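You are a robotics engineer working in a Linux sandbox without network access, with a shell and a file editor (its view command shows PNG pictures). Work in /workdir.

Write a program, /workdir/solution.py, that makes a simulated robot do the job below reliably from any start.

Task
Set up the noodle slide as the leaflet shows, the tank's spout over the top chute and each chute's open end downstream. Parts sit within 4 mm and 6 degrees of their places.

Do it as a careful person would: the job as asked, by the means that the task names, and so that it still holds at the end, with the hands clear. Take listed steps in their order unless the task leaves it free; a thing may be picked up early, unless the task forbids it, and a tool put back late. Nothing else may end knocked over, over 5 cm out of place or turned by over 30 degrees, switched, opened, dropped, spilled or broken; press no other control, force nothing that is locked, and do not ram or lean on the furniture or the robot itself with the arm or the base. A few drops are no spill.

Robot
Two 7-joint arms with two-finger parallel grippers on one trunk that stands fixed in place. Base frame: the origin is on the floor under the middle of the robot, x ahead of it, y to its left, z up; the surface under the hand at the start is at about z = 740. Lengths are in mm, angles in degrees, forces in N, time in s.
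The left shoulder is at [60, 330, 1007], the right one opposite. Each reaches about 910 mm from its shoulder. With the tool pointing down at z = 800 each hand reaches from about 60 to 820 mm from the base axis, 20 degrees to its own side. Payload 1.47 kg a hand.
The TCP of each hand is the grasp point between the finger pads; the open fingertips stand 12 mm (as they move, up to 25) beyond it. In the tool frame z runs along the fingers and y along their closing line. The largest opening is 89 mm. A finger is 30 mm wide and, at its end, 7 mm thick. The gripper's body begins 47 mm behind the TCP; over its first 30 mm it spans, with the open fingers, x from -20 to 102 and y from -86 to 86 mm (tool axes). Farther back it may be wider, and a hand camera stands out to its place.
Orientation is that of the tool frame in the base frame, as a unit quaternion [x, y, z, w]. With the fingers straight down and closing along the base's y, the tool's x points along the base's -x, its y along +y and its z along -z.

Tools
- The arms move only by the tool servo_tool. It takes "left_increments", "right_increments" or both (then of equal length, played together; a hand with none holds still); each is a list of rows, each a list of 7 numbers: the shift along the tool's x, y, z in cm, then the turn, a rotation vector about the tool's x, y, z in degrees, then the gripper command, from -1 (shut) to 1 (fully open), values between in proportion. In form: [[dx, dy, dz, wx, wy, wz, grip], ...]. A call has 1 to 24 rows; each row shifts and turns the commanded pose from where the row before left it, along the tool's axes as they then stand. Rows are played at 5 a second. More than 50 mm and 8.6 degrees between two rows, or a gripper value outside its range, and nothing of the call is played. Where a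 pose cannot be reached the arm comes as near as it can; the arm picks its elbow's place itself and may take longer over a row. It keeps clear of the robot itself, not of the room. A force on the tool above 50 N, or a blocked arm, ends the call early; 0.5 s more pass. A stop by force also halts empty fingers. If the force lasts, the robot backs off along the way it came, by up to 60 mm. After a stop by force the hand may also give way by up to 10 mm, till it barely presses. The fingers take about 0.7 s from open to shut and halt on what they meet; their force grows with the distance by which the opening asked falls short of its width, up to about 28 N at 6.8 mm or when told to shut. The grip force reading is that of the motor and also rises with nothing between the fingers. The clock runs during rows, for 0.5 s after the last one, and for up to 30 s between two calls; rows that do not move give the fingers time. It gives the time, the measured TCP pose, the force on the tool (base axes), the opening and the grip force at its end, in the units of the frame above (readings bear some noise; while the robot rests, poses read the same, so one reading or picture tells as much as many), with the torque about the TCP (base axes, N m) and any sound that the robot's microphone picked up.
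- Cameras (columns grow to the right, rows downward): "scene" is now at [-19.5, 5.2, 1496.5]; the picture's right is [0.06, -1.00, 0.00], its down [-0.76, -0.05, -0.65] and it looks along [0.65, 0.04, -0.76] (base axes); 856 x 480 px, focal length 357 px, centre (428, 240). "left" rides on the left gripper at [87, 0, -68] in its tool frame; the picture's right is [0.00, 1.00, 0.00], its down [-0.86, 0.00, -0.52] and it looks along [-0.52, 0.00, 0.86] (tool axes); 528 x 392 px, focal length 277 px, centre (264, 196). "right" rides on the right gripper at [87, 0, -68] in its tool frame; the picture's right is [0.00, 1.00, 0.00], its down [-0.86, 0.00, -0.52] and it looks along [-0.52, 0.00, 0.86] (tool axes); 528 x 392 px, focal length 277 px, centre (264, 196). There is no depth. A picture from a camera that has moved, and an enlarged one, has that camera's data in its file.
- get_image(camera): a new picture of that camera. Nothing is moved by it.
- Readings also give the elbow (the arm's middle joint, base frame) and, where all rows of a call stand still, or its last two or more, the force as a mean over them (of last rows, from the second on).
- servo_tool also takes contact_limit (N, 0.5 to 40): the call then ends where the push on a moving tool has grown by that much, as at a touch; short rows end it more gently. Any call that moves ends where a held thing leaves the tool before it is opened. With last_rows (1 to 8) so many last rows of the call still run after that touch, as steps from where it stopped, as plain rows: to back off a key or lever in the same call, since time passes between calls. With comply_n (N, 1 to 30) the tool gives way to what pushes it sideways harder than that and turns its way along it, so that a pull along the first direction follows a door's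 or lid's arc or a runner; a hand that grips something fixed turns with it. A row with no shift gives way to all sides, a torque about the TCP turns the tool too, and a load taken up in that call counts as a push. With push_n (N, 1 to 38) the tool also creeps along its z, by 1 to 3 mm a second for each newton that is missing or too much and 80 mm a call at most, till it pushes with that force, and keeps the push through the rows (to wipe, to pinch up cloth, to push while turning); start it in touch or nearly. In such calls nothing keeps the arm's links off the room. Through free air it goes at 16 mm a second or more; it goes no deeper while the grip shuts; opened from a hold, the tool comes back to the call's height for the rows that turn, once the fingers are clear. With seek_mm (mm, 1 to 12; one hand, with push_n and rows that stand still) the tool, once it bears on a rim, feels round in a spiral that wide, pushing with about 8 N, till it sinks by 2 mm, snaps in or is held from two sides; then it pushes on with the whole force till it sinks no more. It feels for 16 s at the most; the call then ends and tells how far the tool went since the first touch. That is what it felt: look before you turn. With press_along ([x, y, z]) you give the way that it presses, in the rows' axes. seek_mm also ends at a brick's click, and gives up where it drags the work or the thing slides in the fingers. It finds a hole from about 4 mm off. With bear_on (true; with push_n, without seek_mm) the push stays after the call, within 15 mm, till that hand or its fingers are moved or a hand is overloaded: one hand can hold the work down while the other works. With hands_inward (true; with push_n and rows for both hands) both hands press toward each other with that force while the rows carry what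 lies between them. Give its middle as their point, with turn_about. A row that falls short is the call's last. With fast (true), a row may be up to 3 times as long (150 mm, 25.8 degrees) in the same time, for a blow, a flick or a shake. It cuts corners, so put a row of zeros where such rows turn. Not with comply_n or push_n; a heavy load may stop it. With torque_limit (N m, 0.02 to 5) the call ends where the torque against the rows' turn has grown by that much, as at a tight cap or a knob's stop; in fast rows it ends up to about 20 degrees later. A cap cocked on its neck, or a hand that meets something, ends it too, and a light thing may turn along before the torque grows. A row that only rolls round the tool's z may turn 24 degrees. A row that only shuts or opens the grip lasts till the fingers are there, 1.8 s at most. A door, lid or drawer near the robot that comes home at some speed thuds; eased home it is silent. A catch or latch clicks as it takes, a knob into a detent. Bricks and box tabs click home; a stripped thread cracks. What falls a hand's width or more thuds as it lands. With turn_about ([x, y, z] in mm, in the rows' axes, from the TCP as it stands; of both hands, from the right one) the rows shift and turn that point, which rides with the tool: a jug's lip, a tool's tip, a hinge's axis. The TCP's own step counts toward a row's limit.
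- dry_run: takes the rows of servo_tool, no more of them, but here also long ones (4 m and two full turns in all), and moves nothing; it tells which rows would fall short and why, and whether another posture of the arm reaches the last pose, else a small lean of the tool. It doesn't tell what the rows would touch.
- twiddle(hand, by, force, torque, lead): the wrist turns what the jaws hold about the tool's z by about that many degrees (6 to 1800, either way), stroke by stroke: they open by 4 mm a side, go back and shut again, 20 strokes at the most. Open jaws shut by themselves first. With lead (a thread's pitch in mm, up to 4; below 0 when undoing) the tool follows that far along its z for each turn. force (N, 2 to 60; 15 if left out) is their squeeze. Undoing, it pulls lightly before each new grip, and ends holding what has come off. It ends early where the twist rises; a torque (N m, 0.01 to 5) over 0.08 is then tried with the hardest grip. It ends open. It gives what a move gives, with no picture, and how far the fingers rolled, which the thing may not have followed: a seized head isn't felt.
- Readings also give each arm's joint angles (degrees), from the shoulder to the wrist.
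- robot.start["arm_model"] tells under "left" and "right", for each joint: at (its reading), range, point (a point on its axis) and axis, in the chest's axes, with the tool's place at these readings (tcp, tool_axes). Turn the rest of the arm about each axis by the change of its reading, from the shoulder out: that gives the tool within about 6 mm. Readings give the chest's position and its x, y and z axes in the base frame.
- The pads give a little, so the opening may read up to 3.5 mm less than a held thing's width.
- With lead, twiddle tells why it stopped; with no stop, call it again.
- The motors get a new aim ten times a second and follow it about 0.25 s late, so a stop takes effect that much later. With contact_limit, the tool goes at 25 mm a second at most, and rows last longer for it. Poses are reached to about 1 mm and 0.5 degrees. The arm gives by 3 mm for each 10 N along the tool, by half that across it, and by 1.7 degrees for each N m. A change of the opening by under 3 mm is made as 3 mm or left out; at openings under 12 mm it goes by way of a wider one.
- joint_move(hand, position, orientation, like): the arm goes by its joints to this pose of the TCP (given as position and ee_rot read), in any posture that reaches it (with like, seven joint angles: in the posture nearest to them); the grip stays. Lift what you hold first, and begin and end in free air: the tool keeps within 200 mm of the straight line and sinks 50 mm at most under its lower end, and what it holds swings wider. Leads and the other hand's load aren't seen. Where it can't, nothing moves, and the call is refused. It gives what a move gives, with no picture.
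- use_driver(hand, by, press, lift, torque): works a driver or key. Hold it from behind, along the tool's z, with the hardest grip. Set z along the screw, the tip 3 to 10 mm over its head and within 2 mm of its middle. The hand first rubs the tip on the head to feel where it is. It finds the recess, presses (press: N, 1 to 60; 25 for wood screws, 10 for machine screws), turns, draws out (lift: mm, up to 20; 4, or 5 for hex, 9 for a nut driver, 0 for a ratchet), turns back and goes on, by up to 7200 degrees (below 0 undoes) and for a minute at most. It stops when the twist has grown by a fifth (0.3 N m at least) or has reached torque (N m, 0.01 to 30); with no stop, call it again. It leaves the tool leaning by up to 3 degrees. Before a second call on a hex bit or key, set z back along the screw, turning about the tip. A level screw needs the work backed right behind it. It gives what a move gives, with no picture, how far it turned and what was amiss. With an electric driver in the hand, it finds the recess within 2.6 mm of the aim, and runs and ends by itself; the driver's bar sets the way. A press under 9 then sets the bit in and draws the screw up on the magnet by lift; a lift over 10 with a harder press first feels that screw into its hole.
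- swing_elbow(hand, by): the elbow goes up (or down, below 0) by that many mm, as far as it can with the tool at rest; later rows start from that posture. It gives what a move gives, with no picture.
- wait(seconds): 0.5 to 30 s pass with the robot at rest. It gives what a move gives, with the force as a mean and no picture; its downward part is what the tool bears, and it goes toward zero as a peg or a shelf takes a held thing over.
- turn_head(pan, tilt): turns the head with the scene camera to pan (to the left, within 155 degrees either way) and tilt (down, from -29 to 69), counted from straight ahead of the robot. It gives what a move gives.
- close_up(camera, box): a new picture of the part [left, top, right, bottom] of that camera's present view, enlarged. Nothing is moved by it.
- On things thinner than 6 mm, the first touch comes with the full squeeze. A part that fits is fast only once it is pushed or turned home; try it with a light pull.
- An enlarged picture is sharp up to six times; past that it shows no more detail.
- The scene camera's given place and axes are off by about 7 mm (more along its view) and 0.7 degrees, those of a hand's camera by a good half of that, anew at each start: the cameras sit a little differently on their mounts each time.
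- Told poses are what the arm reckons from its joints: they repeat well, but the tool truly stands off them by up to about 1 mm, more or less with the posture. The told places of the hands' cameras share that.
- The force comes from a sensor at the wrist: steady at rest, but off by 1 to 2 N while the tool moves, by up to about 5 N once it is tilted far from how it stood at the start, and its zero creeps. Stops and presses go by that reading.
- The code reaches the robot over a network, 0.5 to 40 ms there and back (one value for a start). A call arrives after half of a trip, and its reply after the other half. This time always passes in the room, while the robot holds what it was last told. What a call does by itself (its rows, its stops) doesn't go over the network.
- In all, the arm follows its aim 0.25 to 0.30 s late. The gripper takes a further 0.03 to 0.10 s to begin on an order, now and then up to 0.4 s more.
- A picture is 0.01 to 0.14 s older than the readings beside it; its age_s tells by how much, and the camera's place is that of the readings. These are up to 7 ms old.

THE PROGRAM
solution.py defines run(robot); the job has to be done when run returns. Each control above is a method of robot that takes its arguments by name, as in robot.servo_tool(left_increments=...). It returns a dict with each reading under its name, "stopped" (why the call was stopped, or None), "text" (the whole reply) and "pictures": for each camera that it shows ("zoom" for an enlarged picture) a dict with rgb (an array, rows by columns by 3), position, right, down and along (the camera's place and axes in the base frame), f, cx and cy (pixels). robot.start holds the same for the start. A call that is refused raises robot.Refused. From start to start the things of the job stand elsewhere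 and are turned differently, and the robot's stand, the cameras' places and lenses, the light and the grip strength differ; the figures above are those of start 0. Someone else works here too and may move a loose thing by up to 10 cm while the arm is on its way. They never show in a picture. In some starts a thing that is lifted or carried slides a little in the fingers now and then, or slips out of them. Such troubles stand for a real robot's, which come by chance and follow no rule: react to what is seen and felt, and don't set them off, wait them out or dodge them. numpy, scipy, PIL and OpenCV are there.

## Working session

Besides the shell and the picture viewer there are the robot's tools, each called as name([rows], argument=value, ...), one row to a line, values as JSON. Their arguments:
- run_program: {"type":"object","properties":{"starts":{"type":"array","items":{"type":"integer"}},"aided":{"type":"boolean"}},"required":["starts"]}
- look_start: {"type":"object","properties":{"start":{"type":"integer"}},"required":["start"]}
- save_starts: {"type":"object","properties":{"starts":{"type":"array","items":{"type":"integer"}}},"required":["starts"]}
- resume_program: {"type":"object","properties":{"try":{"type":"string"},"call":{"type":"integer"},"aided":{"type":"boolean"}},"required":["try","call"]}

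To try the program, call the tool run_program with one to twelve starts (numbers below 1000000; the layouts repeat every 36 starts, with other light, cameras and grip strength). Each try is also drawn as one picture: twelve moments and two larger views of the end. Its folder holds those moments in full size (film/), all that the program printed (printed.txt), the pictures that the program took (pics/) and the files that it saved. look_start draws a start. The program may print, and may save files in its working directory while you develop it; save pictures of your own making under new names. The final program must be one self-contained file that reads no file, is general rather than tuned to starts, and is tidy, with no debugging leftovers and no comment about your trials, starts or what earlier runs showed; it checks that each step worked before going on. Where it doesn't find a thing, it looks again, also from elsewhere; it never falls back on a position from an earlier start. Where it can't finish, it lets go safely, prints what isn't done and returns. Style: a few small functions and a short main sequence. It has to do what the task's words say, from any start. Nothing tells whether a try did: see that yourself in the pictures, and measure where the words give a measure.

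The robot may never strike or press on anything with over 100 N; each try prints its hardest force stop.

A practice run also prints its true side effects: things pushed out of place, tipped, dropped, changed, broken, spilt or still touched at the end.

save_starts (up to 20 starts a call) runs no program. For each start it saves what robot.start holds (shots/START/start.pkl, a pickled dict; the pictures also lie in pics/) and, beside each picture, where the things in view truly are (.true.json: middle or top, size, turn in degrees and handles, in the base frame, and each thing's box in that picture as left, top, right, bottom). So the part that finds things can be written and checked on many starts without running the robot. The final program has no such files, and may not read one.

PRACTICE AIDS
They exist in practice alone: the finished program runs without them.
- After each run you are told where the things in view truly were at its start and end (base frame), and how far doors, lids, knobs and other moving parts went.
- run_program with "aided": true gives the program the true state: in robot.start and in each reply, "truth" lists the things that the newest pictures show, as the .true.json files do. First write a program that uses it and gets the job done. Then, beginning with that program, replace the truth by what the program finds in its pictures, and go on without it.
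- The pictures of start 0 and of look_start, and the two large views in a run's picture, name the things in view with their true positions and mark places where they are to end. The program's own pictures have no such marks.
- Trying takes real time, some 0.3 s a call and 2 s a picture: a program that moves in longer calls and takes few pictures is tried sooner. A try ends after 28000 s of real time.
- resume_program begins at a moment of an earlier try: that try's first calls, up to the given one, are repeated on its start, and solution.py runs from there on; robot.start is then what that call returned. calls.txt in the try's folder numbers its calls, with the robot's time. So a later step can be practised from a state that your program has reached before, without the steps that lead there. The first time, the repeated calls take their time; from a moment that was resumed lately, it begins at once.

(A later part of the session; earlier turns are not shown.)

```bash
cd /workdir/dev; cat p2_vision.py p3_arm.py
```

```text
# ---------------------------------------------------------------- pictures

class View:
    """One picture, its camera's pose and the spheres of the robot that may stand in its way."""

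    def __init__(self, picture, camera, balls=np.zeros((0, 4))):
        self.camera, self.balls = camera, balls
        self.focal, self.centre = picture["f"], np.array([picture["cx"], picture["cy"]]) - 0.5
        self.told = frame(picture["position"])
        self.told[:3, :3] = Rotation.from_matrix(np.c_[picture["right"], picture["down"], picture["along"]]).as_matrix()
        rgb = picture["rgb"].astype(np.float32)
        self.rgb = cv2.GaussianBlur(rgb * camera.gains ** (1 - (rgb / 255) ** 2), (0, 0), 0.8)
        self.shift = np.eye(4)
        self.size = np.array(self.rgb.shape[1::-1])
        self.light = 1.0  # less where the hand shades the thing of interest

    @cached_property
    def likeness(self):
        return colour_likeness(self.rgb, self.light)

    @property
    def pose(self):
        return self.shift @ self.told @ self.camera.error

    def project(self, points, pose=None):
        pose = self.pose if pose is None else pose
        local = (points - pose[:3, 3].astype(points.dtype)) @ pose[:3, :3].astype(points.dtype)
        return local[..., :2] * (self.focal / np.maximum(local[..., 2:], 1)) + self.centre.astype(points.dtype)

    def pixels(self, points):
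        """The row and column of each point, and whether it lies in the picture."""
        uv = self.project(points)
        inside = (uv[..., 0] > 3) & (uv[..., 1] > 3) & (uv[..., 0] < self.size[0] - 4) & (uv[..., 1] < self.size[1] - 4)
        uv = ((uv + 0.5) * inside[..., None]).astype(np.int32)
        return uv[..., 1], uv[..., 0], inside

    def without(self, things):
        """The same picture with the colours of these things dimmed, so that they are not found again."""
        view, mask = copy(self), np.ones(self.rgb.shape[:2], np.float32)
        for thing in things:
            outline = np.clip(self.project(apply(thing.pose, thing.kind.skin)), -3000, 3000)
            cv2.fillConvexPoly(mask, cv2.convexHull(np.int32(outline + 0.5)), 0.2)
        view.likeness = self.likeness * mask
        return view

    def shows(self, points, room):
        """Which points lie in the picture with neither a thing nor the robot before them."""
        eye, shown = self.pose[:3, 3], self.pixels(points)[2]
        if shown.any():
            points, balls = points[shown], self.balls[norm(self.balls[:, :3] - eye, axis=1) > self.balls[:, 3] + 15]
            to_ball = balls[:, None, :3] - points
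            along = (to_ball * unit(eye - points)).sum(2)
            behind_robot = ((along > 0) & ((to_ball ** 2).sum(2) - along ** 2 < balls[:, 3:] ** 2)).any(0)
            shown[shown] = ~behind_robot & ~room.hides(points, eye)
        return shown


@dataclass(eq=False)
class Camera:
    name: str
    slack: tuple  # how far one of its pictures may be shifted and turned from where it is told to be
    gains: np.ndarray = field(default_factory=lambda: np.ones(3, np.float32))
    error: np.ndarray = field(default_factory=lambda: np.eye(4))

    def balance(self, picture):
        """Sets the colour gains so that the table is grey."""
        view = View(picture, self)
        table = np.array(list(product(range(350, 900, 10), range(-600, 700, 10), [TABLE])))
        rows, columns, inside = view.pixels(table)
        colours = view.rgb[rows[inside], columns[inside]] + 1
        grey = colours[(colours.max(1) < 1.5 * colours.min(1)) & (colours.mean(1) > 25) & (colours.mean(1) < 140)]
        if len(grey) > 100:
            self.gains = self.gains / np.median(grey / grey.mean(1, keepdims=True), axis=0)


def colour_likeness(rgb, light):
    """For each of the COLOURS, how well each pixel fits it, from 0 to 1."""
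    logs = np.log(rgb + 4)
    features = logs[..., 0] - logs[..., 1], logs[..., 2] - logs[..., 1], np.log(rgb.mean(2) + 4)
    maps = []
    for red, blue, (dimmest, brightest) in COLOURS.values():
        ranges = red, blue, np.log([dimmest * light + 4, brightest + 4]).tolist()
        miss = sum(np.maximum(np.maximum(low - f, f - high), 0) / slack
                   for f, (low, high), slack in zip(features, ranges, (0.12, 0.2, 0.5)))
        maps.append(np.maximum(1 - miss, 0))
    return np.array(maps)


# ---------------------------------------------------------------- finding things

def grid(half_x, half_y, step, at=(0, 0, 0)):
    xs, ys = (np.arange(-(half // step), half // step + 1) * step for half in (half_x, half_y))
    return np.array(list(product(xs, ys, [0])), np.float32) + np.float32(at)


def thinned(rows, count):
    return rows[np.linspace(0, len(rows) - 1, min(count, len(rows))).astype(int)].astype(np.float32)


def colour_score(view, marks, shifts):
    """For each shift of the spots, the share of those facing the camera that have their colour."""
    rows, columns, inside = view.pixels(marks[:, :3] + shifts[:, None])
    seen = inside & (unit(view.pose[:3, 3] - shifts) @ marks[:, 3:6].T > 0.2)
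    hits = view.likeness[marks[:, 6].astype(int), rows, columns] * seen
    return hits.sum(1) / np.maximum(seen.sum(1), max(len(marks) / 10, 3))


def edge_score(view, edges, shifts, gap):
    """For each shift of the edges, how much their two sides differ as they should."""
    (r0, c0, seen), (r1, c1, also) = (view.pixels(edges[:, :3] + s * edges[:, 6:9] + shifts[:, None])
                                      for s in (gap, -gap))
    step = ((view.rgb[r0, c0] - view.rgb[r1, c1]) * edges[:, 9:]).sum(2)
    seen &= also
    return (np.clip(step / 30, -0.5, 1) * seen).sum(1) / np.maximum(seen.sum(1), len(edges) * 0.6 + 0.1)


def rough_scores(view, kind, turn, shifts, gap, spot_count=40):
    """For each shift of the turned thing, how well its colours and, if those fit, its edges do."""
    eye = apply(inv(turn), view.pose[:3, 3] - shifts.mean(0))
    edges = kind.outline(eye, fine=False)
    edges = thinned(moved([edges[~kind.room.hides(edges[:, :3], eye)]], turn, 2), 24 if gap > 4 else 70)
    scores = colour_score(view, thinned(moved([kind.spots], turn, 1), spot_count), shifts) / 2
    scores[scores > 0.22] += edge_score(view, edges, shifts[scores > 0.22], gap)
    return scores


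def guesses(view, kind, turns, shifts, count, known=(), gap=5):
    """The poses, each one of the turns at one of the shifts, that fit the picture best; no two alike."""
    span = 1 + int(min(2 * kind.radius, 60) * view.focal / (view.pose[2, 3] - TABLE))
    coloured = cv2.dilate(view.likeness[np.bincount(kind.spots[:, 6].astype(int)).argmax()], np.ones((span, span)))
    rows, columns, inside = view.pixels(shifts + np.float32(Thing(kind, turns[0]).middle))
    shifts, found = shifts[inside & (coloured[rows, columns] > 0.5)], [np.zeros((0, 5))]
    for number, turn in enumerate(turns if len(shifts) else []):
        scores = rough_scores(view, kind, turn, shifts, gap, 12 if len(shifts) * len(turns) > 50000 else 40)
        found.append(np.c_[scores, shifts, np.full(len(shifts), number)][scores > 0.55])
    found, ways, room, chosen = np.vstack(found), np.array([turn[:3, :3] for turn in turns]), Room(known), []
    while len(found) and len(chosen) < count:
        best = found[found[:, 0].argmax()]
        pose = frame(best[1:4]) @ turns[int(best[4])]
        if view.shows(apply(pose, kind.edges[:, :3]), room).mean() > 0.4:
            chosen.append(pose)
        turned = abs(ways - pose[:3, :3]).max((1, 2))[found[:, 4].astype(int)] > 0.7
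        found = found[turned | (norm(found[:, 1:4] - best[1:4], axis=1) > max(20, kind.radius / 3))]
    return chosen


@dataclass
class Match:
    """The edges of a thing that one picture shows, and where it shows them."""
    view: View
    thing: Thing
    edges: np.ndarray
    found: np.ndarray = None
    at: np.ndarray = None
    normals: np.ndarray = None
    scale: np.ndarray = None
    fits: np.ndarray = None

    def search(self, pose, camera_pose, reach):
        """Looks across each edge, as far as reach (mm), for the steepest step of its colour mix."""
        view, points = self.view, apply(pose, self.edges[:, :3])
        uv = view.project(points, camera_pose)
        along, inward = (view.project(points + self.edges[:, i:i + 3] @ pose[:3, :3].T, camera_pose) - uv
                         for i in (3, 6))
        normals = unit(along[:, ::-1] * (-1, 1))
        self.normals = normals * np.sign((normals * inward).sum(1, keepdims=True))
        self.scale = view.focal / norm(points - camera_pose[:3, 3], axis=1)
        span = max(reach * np.median(self.scale), 2)
        offsets = np.arange(-span - 1.5, span + 1.6, 0.5)
        tracks = [np.float32((uv + aside * along)[:, None] + offsets[:, None] * self.normals[:, None])
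                  for aside in (-1.2, 0, 1.2)]
        colours = np.mean([cv2.remap(view.rgb, track, None, cv2.INTER_LINEAR, borderMode=cv2.BORDER_REPLICATE)
                           for track in tracks], axis=0)
        profile = (colours * self.edges[:, None, 9:]).sum(2)
        slope = profile[:, 4:] - profile[:, :-4]
        before, here, after = slope[:, :-2], slope[:, 1:-1], slope[:, 2:]
        peaks = np.sqrt(np.maximum(here, 0)) * (here >= before) * (here > after) * np.exp(-(offsets[3:-3] / span) ** 2)
        k = np.arange(len(uv)), peaks.argmax(1)
        fine = 0.25 * (before[k] - after[k]) / np.minimum(before[k] - 2 * here[k] + after[k], -1e-6)
        self.found = (peaks[k] > 0) & (here[k] > 3 + colours.mean((1, 2)) / 40)
        self.at = uv + (offsets[3:-3][k[1]] + np.clip(fine, -0.5, 0.5))[:, None] * self.normals

    def misses(self, pose, camera_pose, glare):
        """In pixels; bright parts look larger than they are by the glare."""
        off = self.view.project(apply(pose, self.edges[:, :3]), camera_pose) - self.at
        return (off * self.normals).sum(1) - glare * np.sign(self.edges[:, 9:].sum(1).round(1))


def matches_for(views, thing, others):
    room, matches = Room([thing, *others]), []
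    for view in views:
        edges = thing.kind.outline(apply(inv(thing.pose), view.pose[:3, 3]))
        edges = edges[view.shows(apply(thing.pose, edges[:, :3]), room)]
        if len(edges) >= 6:
            matches.append(Match(view, thing, edges))
    return matches


def solve(matches, place, freedom, reaches):
    """Fits numbers x, each free by about its freedom; place(x, match) gives the thing's and the camera's pose."""
    freedom = np.r_[freedom, 0.4]
    x, free = np.zeros(len(freedom)), np.flatnonzero(freedom)

    def misses(y):
        return np.concatenate([m.misses(*place(y, m), y[-1]) for m in matches])

    for reach in reaches:
        for match in matches:
            match.search(*place(x, match), reach)
        found, scale = (np.concatenate([getattr(m, name) for m in matches]) for name in ("found", "scale"))
        miss = misses(x)
        slopes = np.array([(misses(x + 0.01 * np.eye(len(x))[i]) - miss) / 0.01 for i in free]).T
        noise, step = np.hypot(0.6, 0.2 * scale), np.zeros(len(free))
        for _ in range(4):
            outlier = (miss + slopes @ step) / np.maximum(reach * scale / 3, noise)
            weight = found / noise ** 2 / (1 + outlier ** 2) ** 2
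            step = -np.linalg.solve(slopes.T @ (slopes * weight[:, None]) + np.diag(freedom[free] ** -2.0),
                                    slopes.T @ (weight * miss) + x[free] / freedom[free] ** 2)
        x[free] += step
    for m in matches:
        m.fits = m.found & (abs(m.misses(*place(x, m), x[-1])) < 0.6 + 0.6 * m.scale)
    return x[:-1]


def refit(views, thing, others, freedom, reaches=(10, 6, 3, 2, 1.2), axes=None, anchors=()):
    """The thing fitted to its edges, with how well the pictures bear it out.

    It may shift along and turn about the given axes: by default the base's, through its middle.
    The anchors are things that stand firm and by which the pictures are set right."""
    middle = frame(thing.middle)
    axes = middle if axes is None else axes
    own, local, back = matches_for(views, thing, others), inv(axes) @ thing.pose, inv(middle)
    if not own:
        return Thing(thing.kind, thing.pose, shift=np.eye(4))
    firm = [m for anchor in anchors
            for m in matches_for(views, anchor, [t for t in (thing, *others) if t is not anchor])]
    cameras = list(dict.fromkeys(view.camera for view in views))

    def shift(x, camera):
        return middle @ nudge(x[6 + 6 * cameras.index(camera):][:6]) @ back

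    def fitted_pose(x):
        return shift(x, cameras[0]) @ axes @ nudge(x[:6]) @ local

    def place(x, match):
        pose = fitted_pose(x) if match.thing is thing else match.thing.pose
        return pose, shift(x, match.view.camera) @ match.view.pose

    loose = bool(firm) or len({m.view.camera for m in own}) > 1
    x = solve(own + firm, place, np.r_[freedom, np.ravel([camera.slack for camera in cameras]) * loose], reaches)
    fits = np.concatenate([m.fits for m in own])
    fitted = Thing(thing.kind, fitted_pose(x), fits.mean(), len(fits), shift=shift(x, cameras[0]))
    fitted.colours = colours_seen(views, fitted, others)
    return fitted


def track(views, thing, *terms, **options):
    """As refit; but a chute looks much the same when shifted lengthwise, so one that fits poorly is tried all along."""
    seen = refit(views, thing, *terms, **options)
    if thing.kind not in CHUTES or seen.likeness > 0.8:
        return seen
    starts = (Thing(thing.kind, thing.pose @ frame((shift, 0, 0))) for shift in range(-104, 105, 8))
    best = max((refit(views, start, *terms, **options) for start in starts), key=lambda fit: fit.likeness)
    return best if best.likeness > max(seen.likeness + 0.15, 0.75) else seen


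def colours_seen(views, thing, others):
    """For each of the thing's colours that is in sight, how well its spots have it."""
    marks, room, seen = moved([thing.kind.spots], thing.pose, 1), Room([thing, *others]), {}
    for view in views:
        rows, columns, _ = view.pixels(marks[:, :3])
        facing = (marks[:, 3:6] * unit(view.pose[:3, 3] - marks[:, :3])).sum(1) > 0.25
        for i in np.flatnonzero(view.shows(marks[:, :3], room) & facing):
            seen.setdefault(marks[i, 6], []).append(view.likeness[int(marks[i, 6]), rows[i], columns[i]])
    return [np.mean(values) for values in seen.values() if len(values) > 2]


# ---------------------------------------------------------------- the arms

UPPER_ARM, FOREARM, WRIST_BACK, WRIST_ASIDE, WIDEST = 297.7, 351.2, 247.0, 76.0, 89.0
HOVER = 70.0
REST_ANGLES = [-64, -15, 0, 102, 0, 93, 0]


class Trouble(Exception):
    """A step did not go as planned."""


def tool(at, yaw=0, pitch=0, roll=0):
    """Fingers down and the camera toward yaw; pitch swings the fingers toward the camera's side."""
    return frame(at, yaw, -pitch, 180 + roll)


def fingertip(opening):
    """How far the fingers reach beyond the TCP."""
    return np.sqrt(55 ** 2 - (opening / 2 - 9) ** 2) - 29.9


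def hand_balls(opening, tip):
    """Spheres (x, y, z, radius) that make up the hand, in the tool's frame."""
    finger = [(x, 3.5, -3.5, 3.5) for x in (-12.5, -6, 0, 6, 12.5)]
    finger += [(x, 6.5, z, 6.5) for x, z in product((-9.5, 0, 9.5), (-14, -24, -34))]
    finger += [(x, y, z, 12) for x in (-6, 6) for y, z in ((12, -46), (20, -60), (29, -74))]
    finger = np.add(finger, (0, opening / 2, tip, 0))
    body = [(0, y, -67, 20) for y in (-32, -16, 0, 16, 32)] + [(0, y, z, 38) for y in (-14, 14) for z in (-100, -130)]
    body += [(0, 0, z, 48) for z in (-170, -205, -240)] + [(-43, y, z, 18) for y in (-6, 6) for z in (-93, -106)]
    body += [(90, 0, -78, 26), (68, 0, -115, 20), (48, 0, -148, 22)]
    return np.vstack([finger, finger * (1, -1, 1, 1), body])


class Arm:
    def __init__(self, robot, side):
        self.robot, self.side, self.reply = robot, side, robot.start
        self.sign = 1 if side == "left" else -1
        self.shoulder = np.array([60.0, 330 * self.sign, 1007])
        self.rest = tool((230, 680 * self.sign, 1150), 64 * self.sign)
        self.camera = Camera(side, (1.5, 1.5, 1, 0.2, 0.2, 0.2))
        self.camera.balance(robot.start["pictures"][side])
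        self.error = np.eye(4)  # from where the arm tells it is to where it is
        self.grip = 1.0
        self.load, self.held = None, None  # the thing it has taken, and that thing's pose in the tool's frame

    def reading(self, name):
        return np.array(self.reply[f"{self.side}_{name}"])

    @property
    def pose(self):
        told = frame(self.reading("position"))
        told[:3, :3] = Rotation.from_quat(self.reading("ee_rot")).as_matrix()
        return self.error @ told

    @property
    def opening(self):
        return float(self.reading("gripper_width"))

    @property
    def holding(self):
        return self.grip == -1 and self.opening > 3

    @property
    def awkward(self):
        """Whether the elbow has swung far round or the wrist has flipped."""
        angles = self.reading("joint angles")
        return abs(angles[2]) > 80 or angles[5] < 0

    def wrist(self, poses):
        """Where the wrist stands from the shoulder, and the hand's twist from its middle position."""
        x, z = poses[..., :3, 0], poses[..., :3, 2]
        back = poses[..., :3, 3] - WRIST_BACK * z - self.shoulder
        out = unit(back * (1, 1, 0))
        aside = unit(out - z * (out * z).sum(-1, keepdims=True))
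        twist = np.arctan2((np.cross(aside, x) * z).sum(-1), (aside * x).sum(-1))
        return back - WRIST_ASIDE * aside, np.degrees(twist)

    def elbow(self, wrist):
        """Where the raised elbow stands from the shoulder."""
        span = np.clip(norm(wrist, axis=-1, keepdims=True), 60, 648)
        along = (span ** 2 + UPPER_ARM ** 2 - FOREARM ** 2) / (2 * span)
        way = unit(wrist)
        return way * along + unit((0, 0, 1) - way * way[..., 2:]) * np.sqrt(UPPER_ARM ** 2 - along ** 2)

    def strain(self, poses):
        """How awkward each pose is; endless if it is out of reach."""
        wrist, twist = self.wrist(poses)
        span, out = norm(wrist, axis=-1), unit(wrist * (1, 1, 0))
        across = -self.sign * np.degrees(np.arctan2(wrist[..., 1], wrist[..., 0]))
        sideways = abs(np.cross(out, poses[..., :3, 2])[..., 2])
        cost = (0.05 * abs(twist) + 0.4 * np.maximum(abs(twist) - 100, 0)
                + 15 * sideways + 0.5 * np.maximum(across - 40, 0)
                + 0.3 * np.maximum(span - 600, 0) + 9 * np.maximum(span - 634, 0) + 0.3 * np.maximum(200 - span, 0))
        reached = (span < 642) & (span > 140) & (wrist[..., 0] > 0) & (abs(twist) < 140) & (across < 65)
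        return np.where(reached, cost, np.inf)

    def balls(self, poses, opening, tip=None):
        """The spheres of the hand and the forearm at each pose."""
        hand = hand_balls(opening, fingertip(opening) if tip is None else tip)
        wrist = self.wrist(poses)[0][:, None]
        forearm = self.shoulder + wrist + (self.elbow(wrist) - wrist) * np.linspace(0, 1, 6)[:, None]
        centres = np.concatenate([apply_all(poses, hand[:, :3]), forearm], axis=1)
        return np.dstack([centres, np.tile(np.r_[hand[:, 3], [58] * 6], (len(poses), 1))])

    def shadow(self):
        """The spheres of the whole arm as it stands."""
        joints = [(*self.shoulder + self.wrist(self.pose)[0], 58), (*self.reading("elbow"), 85), (*self.shoulder, 85)]
        return np.vstack([self.balls(self.pose[None], self.opening)[0],
                          *(np.linspace(a, b, 7) for a, b in pairwise(joints))])

    def clearance(self, poses, room, opening, tip=None):
        balls = self.balls(poses, opening, tip)
        return (room.distance(balls[..., :3]).reshape(balls.shape[:2]) - balls[..., 3]).min(1)

    def polar(self, pose):
        """Bearing, distance and height from the shoulder, then yaw from that bearing, pitch and roll."""
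        x, y, z = pose[:3, 3] - self.shoulder
        yaw, pitch, roll = Rotation.from_matrix(pose[:3, :3]).as_euler("ZYX", degrees=True)
        return np.array([heading((x, y)), np.hypot(x, y), z, wrap(yaw - heading((x, y))), -pitch, wrap(roll - 180)])

    def within_reach(self, pose):
        """The pose, drawn in or pushed out as far as the arm needs."""
        out = unit((pose[:3, 3] - self.shoulder) * (1, 1, 0))
        for _ in range(4):
            span = norm(self.wrist(pose)[0])
            pose = frame(out * (np.clip(span, 140, 643) - span)) @ pose
        return pose

    def sweep(self, start, end):
        """Poses that swing round the shoulder from start to end."""
        a, b = self.polar(start), self.polar(end)
        change = abs(b - a)
        steps = max(norm(change[:3] * (max(a[1], b[1]) / 57, 1, 1)) / 40,
                    norm([b[0] + b[3] - a[0] - a[3], *change[4:]]) / 7.5)
        path = []
        for bearing, distance, height, yaw, pitch, roll in np.linspace(a, b, 2 + int(steps))[1:]:
            at = self.shoulder + apply(frame(yaw=bearing), (distance, 0, height))
            path.append(self.within_reach(tool(at, bearing + yaw, pitch, roll)))
        return path

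    def route(self, end, room, load=None, margin=35):
        """The lowest way up, across and down that keeps clear; load is points in the tool's frame."""
        start = self.pose
        for height in np.arange(max(start[2, 3], end[2, 3]), 1300, 20):
            corners = [start, raised(start, height - start[2, 3]), raised(end, height - end[2, 3]), end]
            legs = [self.sweep(a, b) for a, b in pairwise(corners)]
            across = np.array([legs[0][-1], *legs[1]])
            gap = self.clearance(across, room, self.opening).min()
            if load is not None:
                gap = min(gap, room.distance(apply_all(across, load)).min())
            if gap > margin:
                return legs
        raise Trouble("there is no free way")

    def follow(self, path, step=48.0, **options):
        """Goes straight from pose to pose; tells whether nothing stopped it."""
        rows = []
        for a, b in pairwise([self.pose, *path]):
            change = as_six(inv(a) @ b)
            count = 1 + int(max(norm(change[:3]) / step, norm(change[3:]) / 8.4))
            for here, there in pairwise(nudge(change * i / count) for i in range(count + 1)):
                rows.append([*(as_six(inv(here) @ there) / (10, 10, 10, 1, 1, 1)).tolist(), self.grip])
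        for i in range(0, len(rows), 24):
            self.reply = self.robot.servo_tool(**{f"{self.side}_increments": rows[i:i + 24]}, **options)
            if self.reply["stopped"]:
                return False
        return True

    def move(self, path, **options):
        if not self.follow(path, **options):
            raise Trouble(self.reply["stopped"])
        if norm(self.pose[:3, 3] - path[-1][:3, 3]) > 8:
            raise Trouble(f"the {self.side} arm fell short")

    def travel(self, end, room, load=None, margin=35):
        for leg in self.route(end, room, load, margin):
            if norm(as_six(inv(self.pose) @ leg[-1])) > 2:
                self.move(leg)

    def settle(self, pose):
        """Brings the load to that pose, taking out what error is left after a move."""
        for _ in range(4):
            if norm(as_six(inv(self.pose @ self.held) @ pose) * (1, 1, 0.3, 1, 1, 1)) < 0.5:
                break
            self.move([pose @ inv(self.held)] * 2, step=12)

    def open_to(self, opening):
        self.grip = float(np.clip(2 * opening / WIDEST - 1, -1, 1))
        self.follow([self.pose])

    def rise(self):
        self.follow([self.within_reach(raised(self.pose, height)) for height in (8, 18, 30, 45, HOVER)])

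    def unfold(self):
        """Goes from any posture to the rest, with the elbow up and every joint near its middle."""
        if self.pose[2, 3] < 1140:
            self.follow([raised(self.pose, 1180 - self.pose[2, 3])])
        self.reply = self.robot.joint_move(hand=self.side, position=self.rest[:3, 3].tolist(),
                                           orientation=Rotation.from_matrix(self.rest[:3, :3]).as_quat().tolist(),
                                           like=REST_ANGLES)

    def park(self, room):
        with suppress(Trouble):
            self.travel(self.rest, room)
        if abs(self.reading("joint angles") - REST_ANGLES).max() > 25 or norm(self.pose[:3, 3] - self.rest[:3, 3]) > 8:
            with suppress(self.robot.Refused):
                self.unfold()

    def look(self, light=1.0):
        self.reply = self.robot.wait(seconds=0.5)
        picture = self.robot.get_image(camera=self.side)["pictures"][self.side]
        view = View(picture, self.camera, self.balls(self.pose[None], self.opening)[0])
        view.shift, view.light = self.error, light
        return view

    def look_from(self, pose, room):
        """Takes a picture from this pose, raised to well above all things."""
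        pose = self.within_reach(raised(pose, max(1040 - pose[2, 3], 0)))
        while self.clearance(pose[None], room, self.opening)[0] < 40:
            pose = self.within_reach(raised(pose, 20))
        self.travel(pose, room)
        return self.look()

    def facing(self, point, yaw=0, pitch=0):
        """A tool pose at the point; yaw counts from the way there."""
        return tool(point, heading(point - self.shoulder) + yaw, pitch)
```

```bash
cd /workdir/dev; cat p4_plan.py p5_bench.py; cat devlog.py drophook.py sx.sh cx.sh fv.py mk.sh
```

```text
# ---------------------------------------------------------------- the leaflet

@dataclass(eq=False)
class Place:
    """Where a part belongs in the board's frame, how far it sinks into its seat, and what it rests on."""
    kind: Kind
    pose: np.ndarray
    sink: float
    on: tuple = ()


def leaflet_steps():
    """The places in the leaflet's order; within a step the order is free."""
    foot = BOARD_TOP - 18
    black, *red, yellow_a, yellow_b, white_a, white_b = (Place(POSTS[c], frame((x, y, foot)), 18) for c, x, y in HOLES)

    def on_posts(kind, posts, yaw):
        shoulder = np.mean([post.pose[:3, 3] for post in posts], axis=0) + (0, 0, posts[0].kind.height - PEG)
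        return Place(kind, frame(shoulder, yaw), PEG, posts)

    pail = Place(PAIL, frame((*PAIL_RING, BOARD_TOP)), 5)
    strainer = Place(STRAINER, raised(pail.pose, 19), 26, (pail,))
    cups = [Place(CUP, frame((*at, BOARD_TOP)), 5) for at in CUP_RINGS]
    tank = on_posts(TANK, (black,), 0)
    return [[pail], [strainer], cups, [white_a, white_b, black, yellow_a, yellow_b, *red],
            [on_posts(LONG_CHUTE, (white_a, white_b), 180)], [on_posts(SHORT_CHUTE, (yellow_a, yellow_b), -90)],
            [on_posts(LONG_CHUTE, tuple(red), 0)], [tank], [Place(LID, raised(tank.pose, 63), 7, (tank,))]]


STEPS = leaflet_steps()
PLACES = [place for step in STEPS for place in step]


# ---------------------------------------------------------------- ways to hold the parts

@dataclass
class Grip:
    """How wide a part is between the pads, how far they open for it, and tool poses in its frame."""
    width: float
    opening: float
    holds: np.ndarray
    costs: np.ndarray


def grip_at(points, width, opening, depth, turns=(0,), rolls=(0,)):
    """The fingers reach past a point, best the first, by depth or, where there is no room for that, only just."""
    holds, costs = [], []
    pitches = (0, 12, 25, 38, 55, 70, 90, 110, -15, -30, -45)
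    for point, turn, pitch, roll, shallow in product(points, turns, pitches, rolls, (False, True)):
        back = (10 * np.sign(pitch if pitch < 60 else pitch - 90), 0, 6) if shallow else (0, 0, depth)
        holds.append(tool(point, turn, pitch, roll) @ frame(np.add(back, (0, 0, -fingertip(width)))))
        costs.append(0.3 * abs(pitch) + 1.5 * max(abs(pitch) - 30, 0) + 3 * abs(roll)
                     + 40 * shallow + 25 * (point != points[0]))
    return Grip(width, opening, np.array(holds), np.array(costs))


GRIPS = {PAIL: grip_at([(0, 47.4, 36)], 7, 32, 12), STRAINER: grip_at([(0, 46, 33)], 19, 42, 11),
         CUP: grip_at([(0, 0, 44)], 55, 76, 16), LID: grip_at([(0, 0, 22)], 16, 40, 7.5),
         TANK: grip_at([(0, 0, 56)], 52, 72, 18, range(0, 360, 15)),
         **{kind: grip_at([(0, 0, 42), (-40, 0, 45), (40, 0, 39)], 44, 64, 19, (0, 180), (0, -8, 8, -16, 16))
            for kind in CHUTES},
         **{kind: grip_at([(0, 0, kind.height - 25)], 24, 42, 18) for kind in POSTS.values()}}


def blind(kind):
    """Which holds put the hand's camera so straight over a post that it cannot see the foot."""
    return (norm(apply_all(GRIPS[kind].holds, [(87, 0, -68)])[:, 0, :2], axis=1) < 35) & (kind in POSTS.values())


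def gaps(arm, poses, room, grip, opening):
    """How near the hand comes to things on its way down to each pose."""
    gap = np.full(len(poses), 99.0)
    for lift in (0, 15, 32, 50, HOVER):
        clear = gap > 1
        here = arm.clearance(raised(poses[clear], lift), room, opening, fingertip(grip.width))
        gap[clear] = np.minimum(gap[clear], here)
    return gap


def opening_at(arm, pose, thing, others):
    """The opening that the thing's grip asks for, or less where the fingers would come too near to another."""
    grip, room = GRIPS[thing.kind], Room(others)
    return max(np.arange(grip.opening, grip.width + 5, -1),
               key=lambda opening: min(gaps(arm, pose[None], room, grip, opening)[0], (opening - grip.width) / 2, 4))


def ways(arm, thing, others, failures=(), held=None):
    """For each hold on the thing, or the one it is held by, the best tool pose to come down to, and its cost."""
    grip = GRIPS[thing.kind]
    holds, costs, lift = (grip.holds, grip.costs, HOVER) if held is None else (inv(held)[None], [0], HOVER / 2)
    spins = np.array([frame(yaw=yaw) for yaw in range(0, 1 if thing.kind.period else 360, 15)])
    poses = (thing.pose @ spins @ holds[:, None]).reshape(-1, 4, 4)
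    costs = np.maximum(arm.strain(poses), arm.strain(raised(poses, lift))) + np.repeat(costs, len(spins)) / 2
    for failed in failures:
        costs += 30 * (abs(poses - failed)[:, :3, :3].max((1, 2)) < 0.3) * (norm(thing.middle - failed[:3, 3]) < 130)
    tried = np.flatnonzero(np.isfinite(costs) & (poses[:, 2, 2] < -0.3))
    tried = tried[gaps(arm, poses[tried], Room([thing] if held is None else []), grip, grip.opening) > 1]
    room = Room([other for other in others if norm(other.middle - thing.middle) < other.kind.radius + 450])
    gap = np.zeros(len(poses))
    gap[tried] = gaps(arm, poses[tried], room, grip, grip.opening)
    tight = tried[gap[tried] < 3]
    gap[tight] = np.minimum(gaps(arm, poses[tight], room, grip, grip.width + 6), 3)
    costs += 2 * np.maximum(12 - gap, 0) + 10 * np.maximum(5 - gap, 0) + np.where(gap > 1, 0, np.inf)
    best = costs.reshape(-1, len(spins)).argmin(1) + len(spins) * np.arange(len(holds))
    return poses[best], costs[best]


@dataclass
class Move:
    """An arm takes a thing at a tool pose and brings it to a goal, where it sinks so far into its seat."""
    cost: float
    arm: Arm
    thing: Thing
    take: np.ndarray
    goal: np.ndarray
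    sink: float


def join(thing, takes, leaves, goal, sink):
    """The cheapest move made of each arm's ways to take the thing and to leave it."""
    moves = []
    for arm in takes:
        costs = takes[arm][1] + leaves[arm][1]
        moves.append(Move(costs.min(), arm, thing, takes[arm][0][costs.argmin()], goal, sink))
    return min(moves, key=lambda move: move.cost)


# ---------------------------------------------------------------- knowing the table

FIXTURES = [BOARD, LEAFLET, RACK, TIN]
SEARCH_ORDER = [*FIXTURES, *CHUTES, PAIL, STRAINER, CUP, *list(POSTS.values())[::-1], TANK, LID]
LOOKOUTS = [("right", 750, -280), ("right", 680, -500), ("left", 720, 480), ("right", 470, -380), ("left", 450, 520),
            ("left", 750, 100), ("right", 400, 0)]


def overlaps(thing, others):
    return np.mean(Room(others).distance(apply(thing.pose, thing.kind.spots[:, :3]), table=False) < 2) > 0.4


def resting(thing, shift):
    """The freedom of a thing that rests and may be off sideways by about that much."""
    if tilt(thing.pose) > 4:
        return shift, shift, 2, 2, 2, shift / 2
    return shift, shift, 0.5, 0, 0, shift / 2 * bool(thing.kind.period)


def tumbles(kind):
    """The ways in which a dropped part may stand, lean or lie on a level; each with all its turns about the upright."""
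    if kind in CHUTES:
        leans, step = product((0, -10, 10), (0, -20, 20), [0]), 5
    elif kind in POSTS.values():
        leans, step = product((0, 15, 40, 60, 72, 82, 90, 98, 108, 120), [0], [0]), 6
    else:
        leans, step = product((0, 10, 24, 88), [0], range(0, kind.period or 1, 45)), 15
    for pitch, roll, spin in leans:
        lean = frame(pitch=pitch, roll=roll) @ frame((0, 0, -kind.height / 2), spin)
        lean = raised(lean, -apply(lean, kind.skin)[:, 2].min())
        yield [frame(yaw=yaw) @ lean for yaw in range(0, 360 if pitch or kind.period else 1, step)]


def misplacement(thing, pose):
    """How far, in mm and in degrees, the thing is from that pose."""
    axes = (2, 0) if thing.kind.period else (2,)
    return (norm(thing.middle - Thing(thing.kind, pose).middle),
            max(angle_between(thing.pose[:3, axis], pose[:3, axis]) for axis in axes))


def fit_hand_cameras(views, start):
    """The board, fitted from this pose on together with the error of each hand's camera."""
    def place(x, match):
        own = x[6:15] if match.view.camera.name == "left" else x[15:24]
        return start @ nudge(x[:6]), frame(own[6:]) @ match.view.told @ nudge(own[:6])

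    matches = matches_for(views, Thing(BOARD, start), [])
    freedom = (15, 15, 0, 0, 0, 2, *(4, 4, 4, 0.4, 0.4, 0.4, 0.7, 0.7, 0.7) * 2)
    x = solve(matches, place, freedom, (25, 16, 10, 6, 3, 2, 1.2))
    board = Thing(BOARD, start @ nudge(x[:6]), np.mean([m.fits.mean() for m in matches]))
    return board, {"left": nudge(x[6:12]), "right": nudge(x[15:21])}


class Bench:
    """The robot, and what it knows of the things on the table."""

    def __init__(self, robot):
        self.robot, self.things, self.failures = robot, [], []
        self.arms = {side: Arm(robot, side) for side in ("left", "right")}
        self.camera = Camera("scene", (0.7, 0.7, 0.5, 0, 0, 0.1))
        self.camera.balance(robot.start["pictures"]["scene"])
        self.overview = None
        self.ground = []  # points where things have stood, so there is table between them

    def all(self, kind):
        return [thing for thing in self.things if thing.kind is kind]

    def others(self, thing):
        return [other for other in self.things if other is not thing]

    @property
    def board(self):
        return self.all(BOARD)[0]

    def missing(self, kind):
        return max(sum(place.kind is kind for place in PLACES), 1) - len(self.all(kind))

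    def occupant(self, place):
        """The part that sits in this place, if any."""
        for thing, board in product(self.all(place.kind), self.all(BOARD)):
            shift, turn = misplacement(thing, board.pose @ place.pose)
            if shift < 3.3 and turn < 4:
                return thing
        return None

    def seat(self, place):
        """The place's pose, following the parts that it rests on."""
        pose = self.board.pose @ place.pose
        for support in filter(self.occupant, place.on):
            top = (0, 0, support.kind.height)
            off = apply(self.occupant(support).pose, top) - apply(self.board.pose @ support.pose, top)
            pose = frame(off * (1, 1, 0) / len(place.on)) @ pose
        return pose

    def anchors(self, thing):
        """The board and the posts in it, by which a picture of this thing can be set right."""
        posts = [self.occupant(place) for place in PLACES if place.kind in POSTS.values()]
        near = [post for post in posts if post and post is not thing and norm(post.middle - thing.middle) < 160]
        return [self.board, *near]

    def close_up(self, point, zoom=1000):
        """A part of the scene camera's view, with zoom as its focal length."""
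        half = self.overview.size / 2 * self.overview.focal / zoom
        centre = np.clip(self.overview.project(np.array(point, float)), half, self.overview.size - half)
        reply = self.robot.close_up(camera="scene", box=np.r_[centre - half, centre + half].astype(int).tolist())
        return View(reply["pictures"]["zoom"], self.camera, np.vstack([arm.shadow() for arm in self.arms.values()]))

    def tiles(self):
        return [self.close_up((x, y, z)) for (x, z), y in product(((430, TABLE), (780, 840)), (-390, 60, 510))]

    def park(self):
        for arm in self.arms.values():
            arm.park(Room(self.things))

    def lookouts(self):
        """Pictures by the hands' cameras, one place after another."""
        for side, x, y in LOOKOUTS:
            arm = self.use(self.arms[side])
            pose = arm.facing(np.array((x, y, TABLE)), pitch=25) @ frame((130, 0, -290))
            with suppress(Trouble):
                yield arm.look_from(pose, Room(self.things))

    def use(self, arm):
        """Gets the other arm out of the way, and this one out of an awkward posture."""
        for other in self.arms.values():
            if other is not arm or arm.awkward:
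                other.park(Room(self.things))
        return arm

    def find_board(self):
        """The board as the head's camera shows it."""
        loose, turns = (20, 20, 10, 1, 1, 5), [frame(yaw=yaw) for yaw in range(0, 360, 4)]
        for view in chain([self.overview], self.lookouts()):
            for pose in guesses(view, BOARD, turns, grid(300, 500, 8, (600, 60, TABLE)), 4):
                seen = refit([view], Thing(BOARD, pose), [], loose)
                seen = refit([self.close_up(seen.middle, 1300)], seen, [], loose)
                if seen.support > 0.65:
                    return seen
        raise Trouble("the board is not to be found")

    def calibrate_hands(self):
        """Learns where the board is and how the hands' cameras sit on their mounts by turning each over it."""
        board, room = self.board, Room(self.things)
        views = [self.use(arm).look_from(arm.facing(board.middle + (-20, 30 * arm.sign, 0), yaw * arm.sign), room)
                 for arm in self.arms.values() for yaw in (110, 0, -110)]
        trials = (fit_hand_cameras(views, frame(shift) @ board.pose) for shift in grid(45, 45, 15))
        best = max(trials, key=lambda trial: trial[0].support)[0]
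        seen, errors = fit_hand_cameras(views, best.pose)
        if seen.support < 0.6:
            raise Trouble("the hands' cameras do not show the board where the head's camera does")
        board.pose = seen.pose
        for side, arm in self.arms.items():
            arm.camera.error = errors[side]

    def get_ready(self):
        """Clears the view, finds the board and sets the three cameras right by it."""
        for arm in self.arms.values():
            arm.unfold()
        self.robot.turn_head(pan=0, tilt=50)
        self.overview = View(self.robot.get_image(camera="scene")["pictures"]["scene"], self.camera)
        seen = self.find_board()
        self.things = [Thing(BOARD, frame((*seen.pose[:2, 3], TABLE), heading(seen.pose[:3, 0])))]
        self.search(LEAFLET, [self.overview], [self.overview])
        self.calibrate_hands()
        self.camera.error = inv(self.overview.told) @ self.board.pose @ inv(seen.pose) @ self.overview.told
        self.things = [self.board]

    def footholds(self, step):
        """Free points all over the table; on the board and in the rack where they lie over those."""
        points = grid(420, 760, step, (650, 60, TABLE))
        for thing in self.things:
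            near = np.flatnonzero(abs(points[:, :2] - thing.pose[:2, 3]).max(1) < thing.kind.radius)
            inside = near[Room([thing]).distance(points[near] * (1, 1, 0) + (0, 0, TABLE + 22), table=False) < 4]
            if thing.kind in (BOARD, RACK):
                points[inside, 2] += BOARD_TOP if thing.kind is BOARD else 6
            else:
                points = np.delete(points, inside, axis=0)
        return points

    def standing(self, kind, views):
        """Guesses for a thing that stands upright."""
        turns = [frame(yaw=yaw) for yaw in range(0, kind.period or 1, 6)]
        step, gap = (4, 3) if kind.radius < 50 else (6, 5)
        footholds, count = self.footholds(step), 8 if kind.period else 5
        for view in views:
            for pose in guesses(view, kind, turns, footholds, count, self.things, gap):
                if kind in CHUTES:
                    fine = [frame(yaw=heading(pose[:3, 0]) + yaw + flip)
                            for yaw in range(-6, 7, 2) for flip in (0, 180)]
                    yield from guesses(view, kind, fine, np.float32(apply(pose, grid(45, 7.5, 2.5))), 2, gap=2.5)
                else:
                    yield pose

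    def fallen(self, kind, views):
        """Guesses for a part that has come down on the table, the board or the rack."""
        tops = [apply(thing.pose, grid(*thing.kind.solids[0].half[:2], 5, (0, 0, thing.kind.height)))
                for thing in self.all(BOARD) + self.all(RACK)]
        levels = np.float32(np.vstack([grid(330, 720, 5, (560, 60, TABLE)), *tops]))
        poses = [pose for view, turns in product(views, tumbles(kind))
                 for pose in guesses(view, kind, turns, levels, 3, self.things, 3)]

        def agreement(pose):
            return sum(rough_scores(view, kind, frame(-pose[:3, 3]) @ pose, pose[None, :3, 3], 3)[0] for view in views)

        poses = {pose.round(1).tobytes(): pose for pose in poses if not overlaps(Thing(kind, pose), self.things)}
        return sorted(poses.values(), key=agreement)[-20:]

    def search(self, kind, views, fresh, fallen=False):
        """Looks for missing things of this kind in the fresh pictures, and judges them by all."""
        freedom = (8, 8, 6, 6, 6, 6) if fallen else (8, 8, 0.3, 0, 0, 5 * bool(kind.period))
        reaches = (12, 8, 4, 2, 1.2) if fallen else (8, 4, 2, 1.2)
        while self.missing(kind):
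            dimmed = {view: view.without(self.all(kind)) if self.all(kind) else view for view in views}
            poses = list((self.fallen if fallen else self.standing)(kind, [dimmed[view] for view in fresh]))
            poses += [board.pose @ place.pose for board in self.all(BOARD) for place in PLACES if place.kind is kind]
            found = [refit(list(dimmed.values()), Thing(kind, pose), self.things, freedom, reaches)
                     for pose in poses if not overlaps(Thing(kind, pose), self.things)]
            best = max((thing for thing in found if not overlaps(thing, self.things)),
                       key=lambda t: t.certainty, default=None)
            if best is None or best.certainty < (0.33 if fallen or kind in FIXTURES else 0.45):
                return
            self.things.append(best)

    def check(self, views):
        """Forgets the things that are no longer where they were; one that bears another is judged by that."""
        places = {self.occupant(place): place for place in PLACES}
        for thing in sorted(self.things, key=lambda thing: -thing.pose[2, 3]):
            if any(places.get(thing) in place.on for part, place in places.items() if part in self.things):
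                continue
            seen = track(views, thing, self.others(thing), resting(thing, 4), (5, 3, 2, 1.2))
            if seen.in_sight >= 40 and seen.likeness < 0.25:
                self.things.remove(thing)
            elif seen.certainty > 0.5 and norm(seen.middle - thing.middle) > 3.5:
                thing.pose = seen.pose

    def survey(self, views=()):
        """Brings the knowledge of the table up to date, looking from further places while a part is missing."""
        self.park()
        tiles = self.tiles()
        views = [*tiles, *views]
        self.check(tiles)
        for fresh in chain([views[:]], ([view] for view in self.lookouts())):
            views += [view for view in fresh if view not in views]
            for kind in filter(self.missing, SEARCH_ORDER):
                self.search(kind, views, fresh)
            if not any(self.missing(kind) for kind in SEARCH_ORDER if kind is not TIN):
                break
        for kind in GRIPS:
            self.search(kind, views, views, fallen=True)
        if not self.all(BOARD):
            raise Trouble("the board is not to be found")
        self.ground += [thing.pose[:2, 3] for thing in self.things]


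# ---- development logging (not part of the final program)
import pickle, time, traceback
np.set_printoptions(precision=2, suppress=True, linewidth=170)
_LOG = open('log.txt', 'w')
_print = print
def log(*a):
    _LOG.write(' '.join(map(str, a)) + '\n'); _LOG.flush()
def print(*a):
    log('PRINT', *a); _print(*a)
class Spy:
    def __init__(s, robot):
        s._r = robot; s.start = robot.start; s.Refused = robot.Refused; s.calls = []; s.last = robot.start; s.prev = None
    def __getattr__(s, name):
        def call(**k):
            r = getattr(s._r, name)(**k)
            s.calls.append((name, k, r))
            if 'left_position' in r:
                s.last = r
                side = k.get('hand') or ('left' if 'left_increments' in k else 'right')
                rows = k.get(side + '_increments', [])
                log('  c%d t=%.1f %s n=%d %s' % (len(s.calls), r['t'], name[:5], len(rows), side[0]), r[side + '_position'], 'q', np.round(r[side + '_joint angles']).astype(int), 'F', r[side + '_ft_force'], 'w', r[side + '_gripper_width'], {a: b for a, b in k.items() if 'incr' not in a and name == 'servo_tool'} or '', (r['stopped'] or '')[:90], r.get('sound') or '', ('TEXT '+r['text'][:400].replace('\n',' ')) if 'seek_mm' in k else '')
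            else:
                log('  c%d' % len(s.calls), name, k if name != 'dry_run' else r['text'][:300])
            if 'truth' in r:
                cur = {(t['name'], tuple(t['centre']), t['yaw'], t['tilt']) for t in r['truth']}
                if s.prev is not None and cur - s.prev: log('      T', sorted(cur - s.prev))
                s.prev = cur if s.prev is None or len(cur) >= 16 else s.prev | cur
            return r
        return call
import sys
_refit = refit
def refit(views, thing, others, freedom, *a, **k):
    r = _refit(views, thing, others, freedom, *a, **k)
    who = sys._getframe(1).f_code.co_name
    if who == 'track': who = sys._getframe(2).f_code.co_name
    if who == 'fit': who = 'measure_load'
    if who == 'measure_load' and FITS and FITS[-1]['call'] == len(SPY.calls) and r.likeness < FITS[-1]['likeness'] + .04: return r
    if who not in ('search', '<listcomp>', '<genexpr>') and not (who == 'check' and r.likeness > .5 and norm(r.middle - thing.middle) < 2):
        ax = a[1] if len(a) > 1 else frame(thing.middle)
        FITS.append(dict(who=who, call=len(SPY.calls), kind=thing.kind.name, start=thing.pose.copy(), pose=r.pose.copy(), others=[(t.kind.name, t.pose.copy()) for t in others], views=[(v.call, v.shift.copy(), v.camera.name, v.camera.error.copy(), v.balls) for v in views], args=(freedom, a[:2]), likeness=r.likeness))
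        log('    FIT%d' % (len(FITS) - 1), who, thing.kind.name, 'sup %.2f n%d' % (r.support, r.in_sight), np.round(r.colours, 1), 'd', as_six(inv(ax) @ r.pose @ inv(thing.pose) @ ax), 'at', r.pose[:3, 3].round(1), 'tilt %.1f' % tilt(r.pose), 'sh', apply(r.shift, thing.middle).round(1) - thing.middle.round(1))
    return r
_choose = choose
def choose(bench, step):
    global BENCH
    BENCH = bench
    m = _choose(bench, step)
    STATES.append((len(SPY.calls), [(t.kind.name, t.pose) for t in bench.things], {c.name: (c.gains, c.error) for c in [bench.camera] + [a.camera for a in bench.arms.values()]}))
    log('MOVE', m.thing.kind.name, m.arm.side, 'cost %.0f' % m.cost, 'sink', m.sink, m.arm.polar(m.take).round(), m.goal[:3,3].round(1), 'cpu %.0f' % time.process_time())
    return m
STATES = []; FITS = []
_init = View.__init__
def init(self, *a):
    _init(self, *a); self.call = len(SPY.calls)
View.__init__ = init
_run = run
def run(robot):
    global SPY
    SPY = Spy(robot); t0 = time.process_time()
    try:
        _run(SPY)
    except Exception:
        log(traceback.format_exc()); _print(traceback.format_exc()[-1500:])
    finally:
        log('cpu', time.process_time() - t0)
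        pickle.dump(FITS, open('fits.pkl', 'wb'))
        pickle.dump(STATES, open('states.pkl', 'wb'))
        pickle.dump([('start', {}, robot.start)] + SPY.calls, open('log.pkl', 'wb'))

# ---- development: makes things fall from the hand while they are lifted
_carry = carry
DONE = set()
def carry(bench, arm, goal, height):
    global RNG
    if 'RNG' not in globals(): RNG = np.random.default_rng(int(abs(bench.board.pose[0, 3]) * 1000) % 99991)
    name = arm.load.kind.name
    if name not in DONE and RNG.random() < DROP_P.get(name.split()[-1], 0):
        DONE.add(name); log('DROP', name)
        arm.follow([raised(arm.pose, RNG.uniform(5, 100))])
        kick = frame(apply(frame(yaw=RNG.uniform(0, 360)), (RNG.uniform(5, 40), 0, 20)))
        arm.grip = 1.0
        arm.follow([kick @ arm.pose], step=25); arm.follow([arm.pose] * 3); arm.open_to(0)
        raise Trouble('dropped ' + name)
    DONE.add(name)
    return _carry(bench, arm, goal, height)
DROP_P = {'post': .45, 'cup': .3, 'tank': .5, 'lid': .5, 'chute': .25, 'pail': .2, 'strainer': .2}
show(){ sed -n $2,$3p /workdir/runs/$1/log.txt | grep -v "get_image\|close_up\|wait n=0" | sed -E "s/ +/ /g; s/stopped in (row [0-9]+) \([a-z ]*\): the (.{25}).*/\1 \2/; s/ bamboo//g; s/\.0([,)])/\1/g; s/servo //;s/ q \[[^]]*\]//" | cut -c1-190; }; show $1 $2 $3
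# cx.sh run from to : compact log between calls
awk -v a=$2 -v b=$3 '/^  c[0-9]+ /{n=substr($1,2)+0} n>=a && n<=b' /workdir/runs/$1/log.txt | grep -v "get_image\|close_up\|wait n=0" | sed -E "s/ +/ /g; s/stopped in (row [0-9]+) \([a-z ]*\): the (.{25}).*/\1 \2/; s/ bamboo//g; s/\.0([,)])/\1/g; s/servo //" | { if [ -n "$4" ]; then cat; else sed -E 's/ q \[[^]]*\]//'; fi; } | cut -c1-230
"view logged fits: python3 fv.py run n1 n2 ..."
from t9 import *
def get(run,ns):
    F=pickle.load(open(f'/workdir/runs/{run}/fits.pkl','rb'));L=pickle.load(open(f'/workdir/runs/{run}/log.pkl','rb'))
    S=pickle.load(open(f'/workdir/runs/{run}/states.pkl','rb'));out=[]
    for n in ns:
        f=F[n];vs=[];cams={}
        for call,shift,name,err,balls in f['views']:
            c=cams.setdefault(name,Camera(name,(0.7,.7,.5,0,0,.1) if name=='scene' else (1.5,1.5,1,.2,.2,.2),S[0][2][name][0],err))
            v=View(list(L[call][2]['pictures'].values())[0],c,balls);v.shift=shift;v.call=call;v.truth=L[call][2].get('truth')
            if name!='scene':v.light=.35
            vs.append(v)
        k=KINDS[f['kind']];out.append((f,vs,Thing(k,f['start']),Thing(k,f['pose']),[Thing(KINDS[a],p) for a,p in f['others']]))
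    return out
def crop2(v,t,oth,half=None,size=400,dots=True):
    half=half or max(t.kind.radius,t.kind.height/2)*1.25+10
    P=v.project(apply(t.pose,t.kind.skin));P=np.clip(P,0,v.size);c=(P.min(0)+P.max(0))/2;h=max((P.max(0)-P.min(0)).max()/2*1.2,20);K=size/2/h
    M=np.array([[K,0,size/2-K*c[0]],[0,K,size/2-K*c[1]]]);im=cv2.warpAffine((255*(v.rgb.clip(0,255)/255)**.7).astype(np.uint8),M,(size,size),flags=cv2.INTER_CUBIC)
    if dots:
      for m in matches_for([v],t,oth):
        m.search(t.pose,v.pose,1.2);ok=m.found&(abs(m.misses(t.pose,v.pose,0))<.6+.6*m.scale)
        for p,o in zip(v.project(apply(t.pose,m.edges[:,:3])),ok):cv2.circle(im,tuple(((M@np.r_[p,1])*16).astype(int).tolist()),20,(0,255,255) if o else (255,0,255),-1,cv2.LINE_AA,4)
    return im
if __name__=='__main__':
    ims=[]
    for a in sys.argv[1:]:
        run,ns=a.split(':')
        for f,vs,t0,t1,oth in get(run,map(int,ns.split(','))):
            ims+=[crop2(v,t1,oth) for v in vs if v.pixels(t1.middle[None])[2][0]][:3]
    mont(ims,'/workdir/pics/m.png',4)
cd /workdir/dev; cat p[0-9]_*.py $1 > ../solution.py; python3 -c "
import os;os.chdir('/tmp');exec(open('/workdir/solution.py').read())"
```

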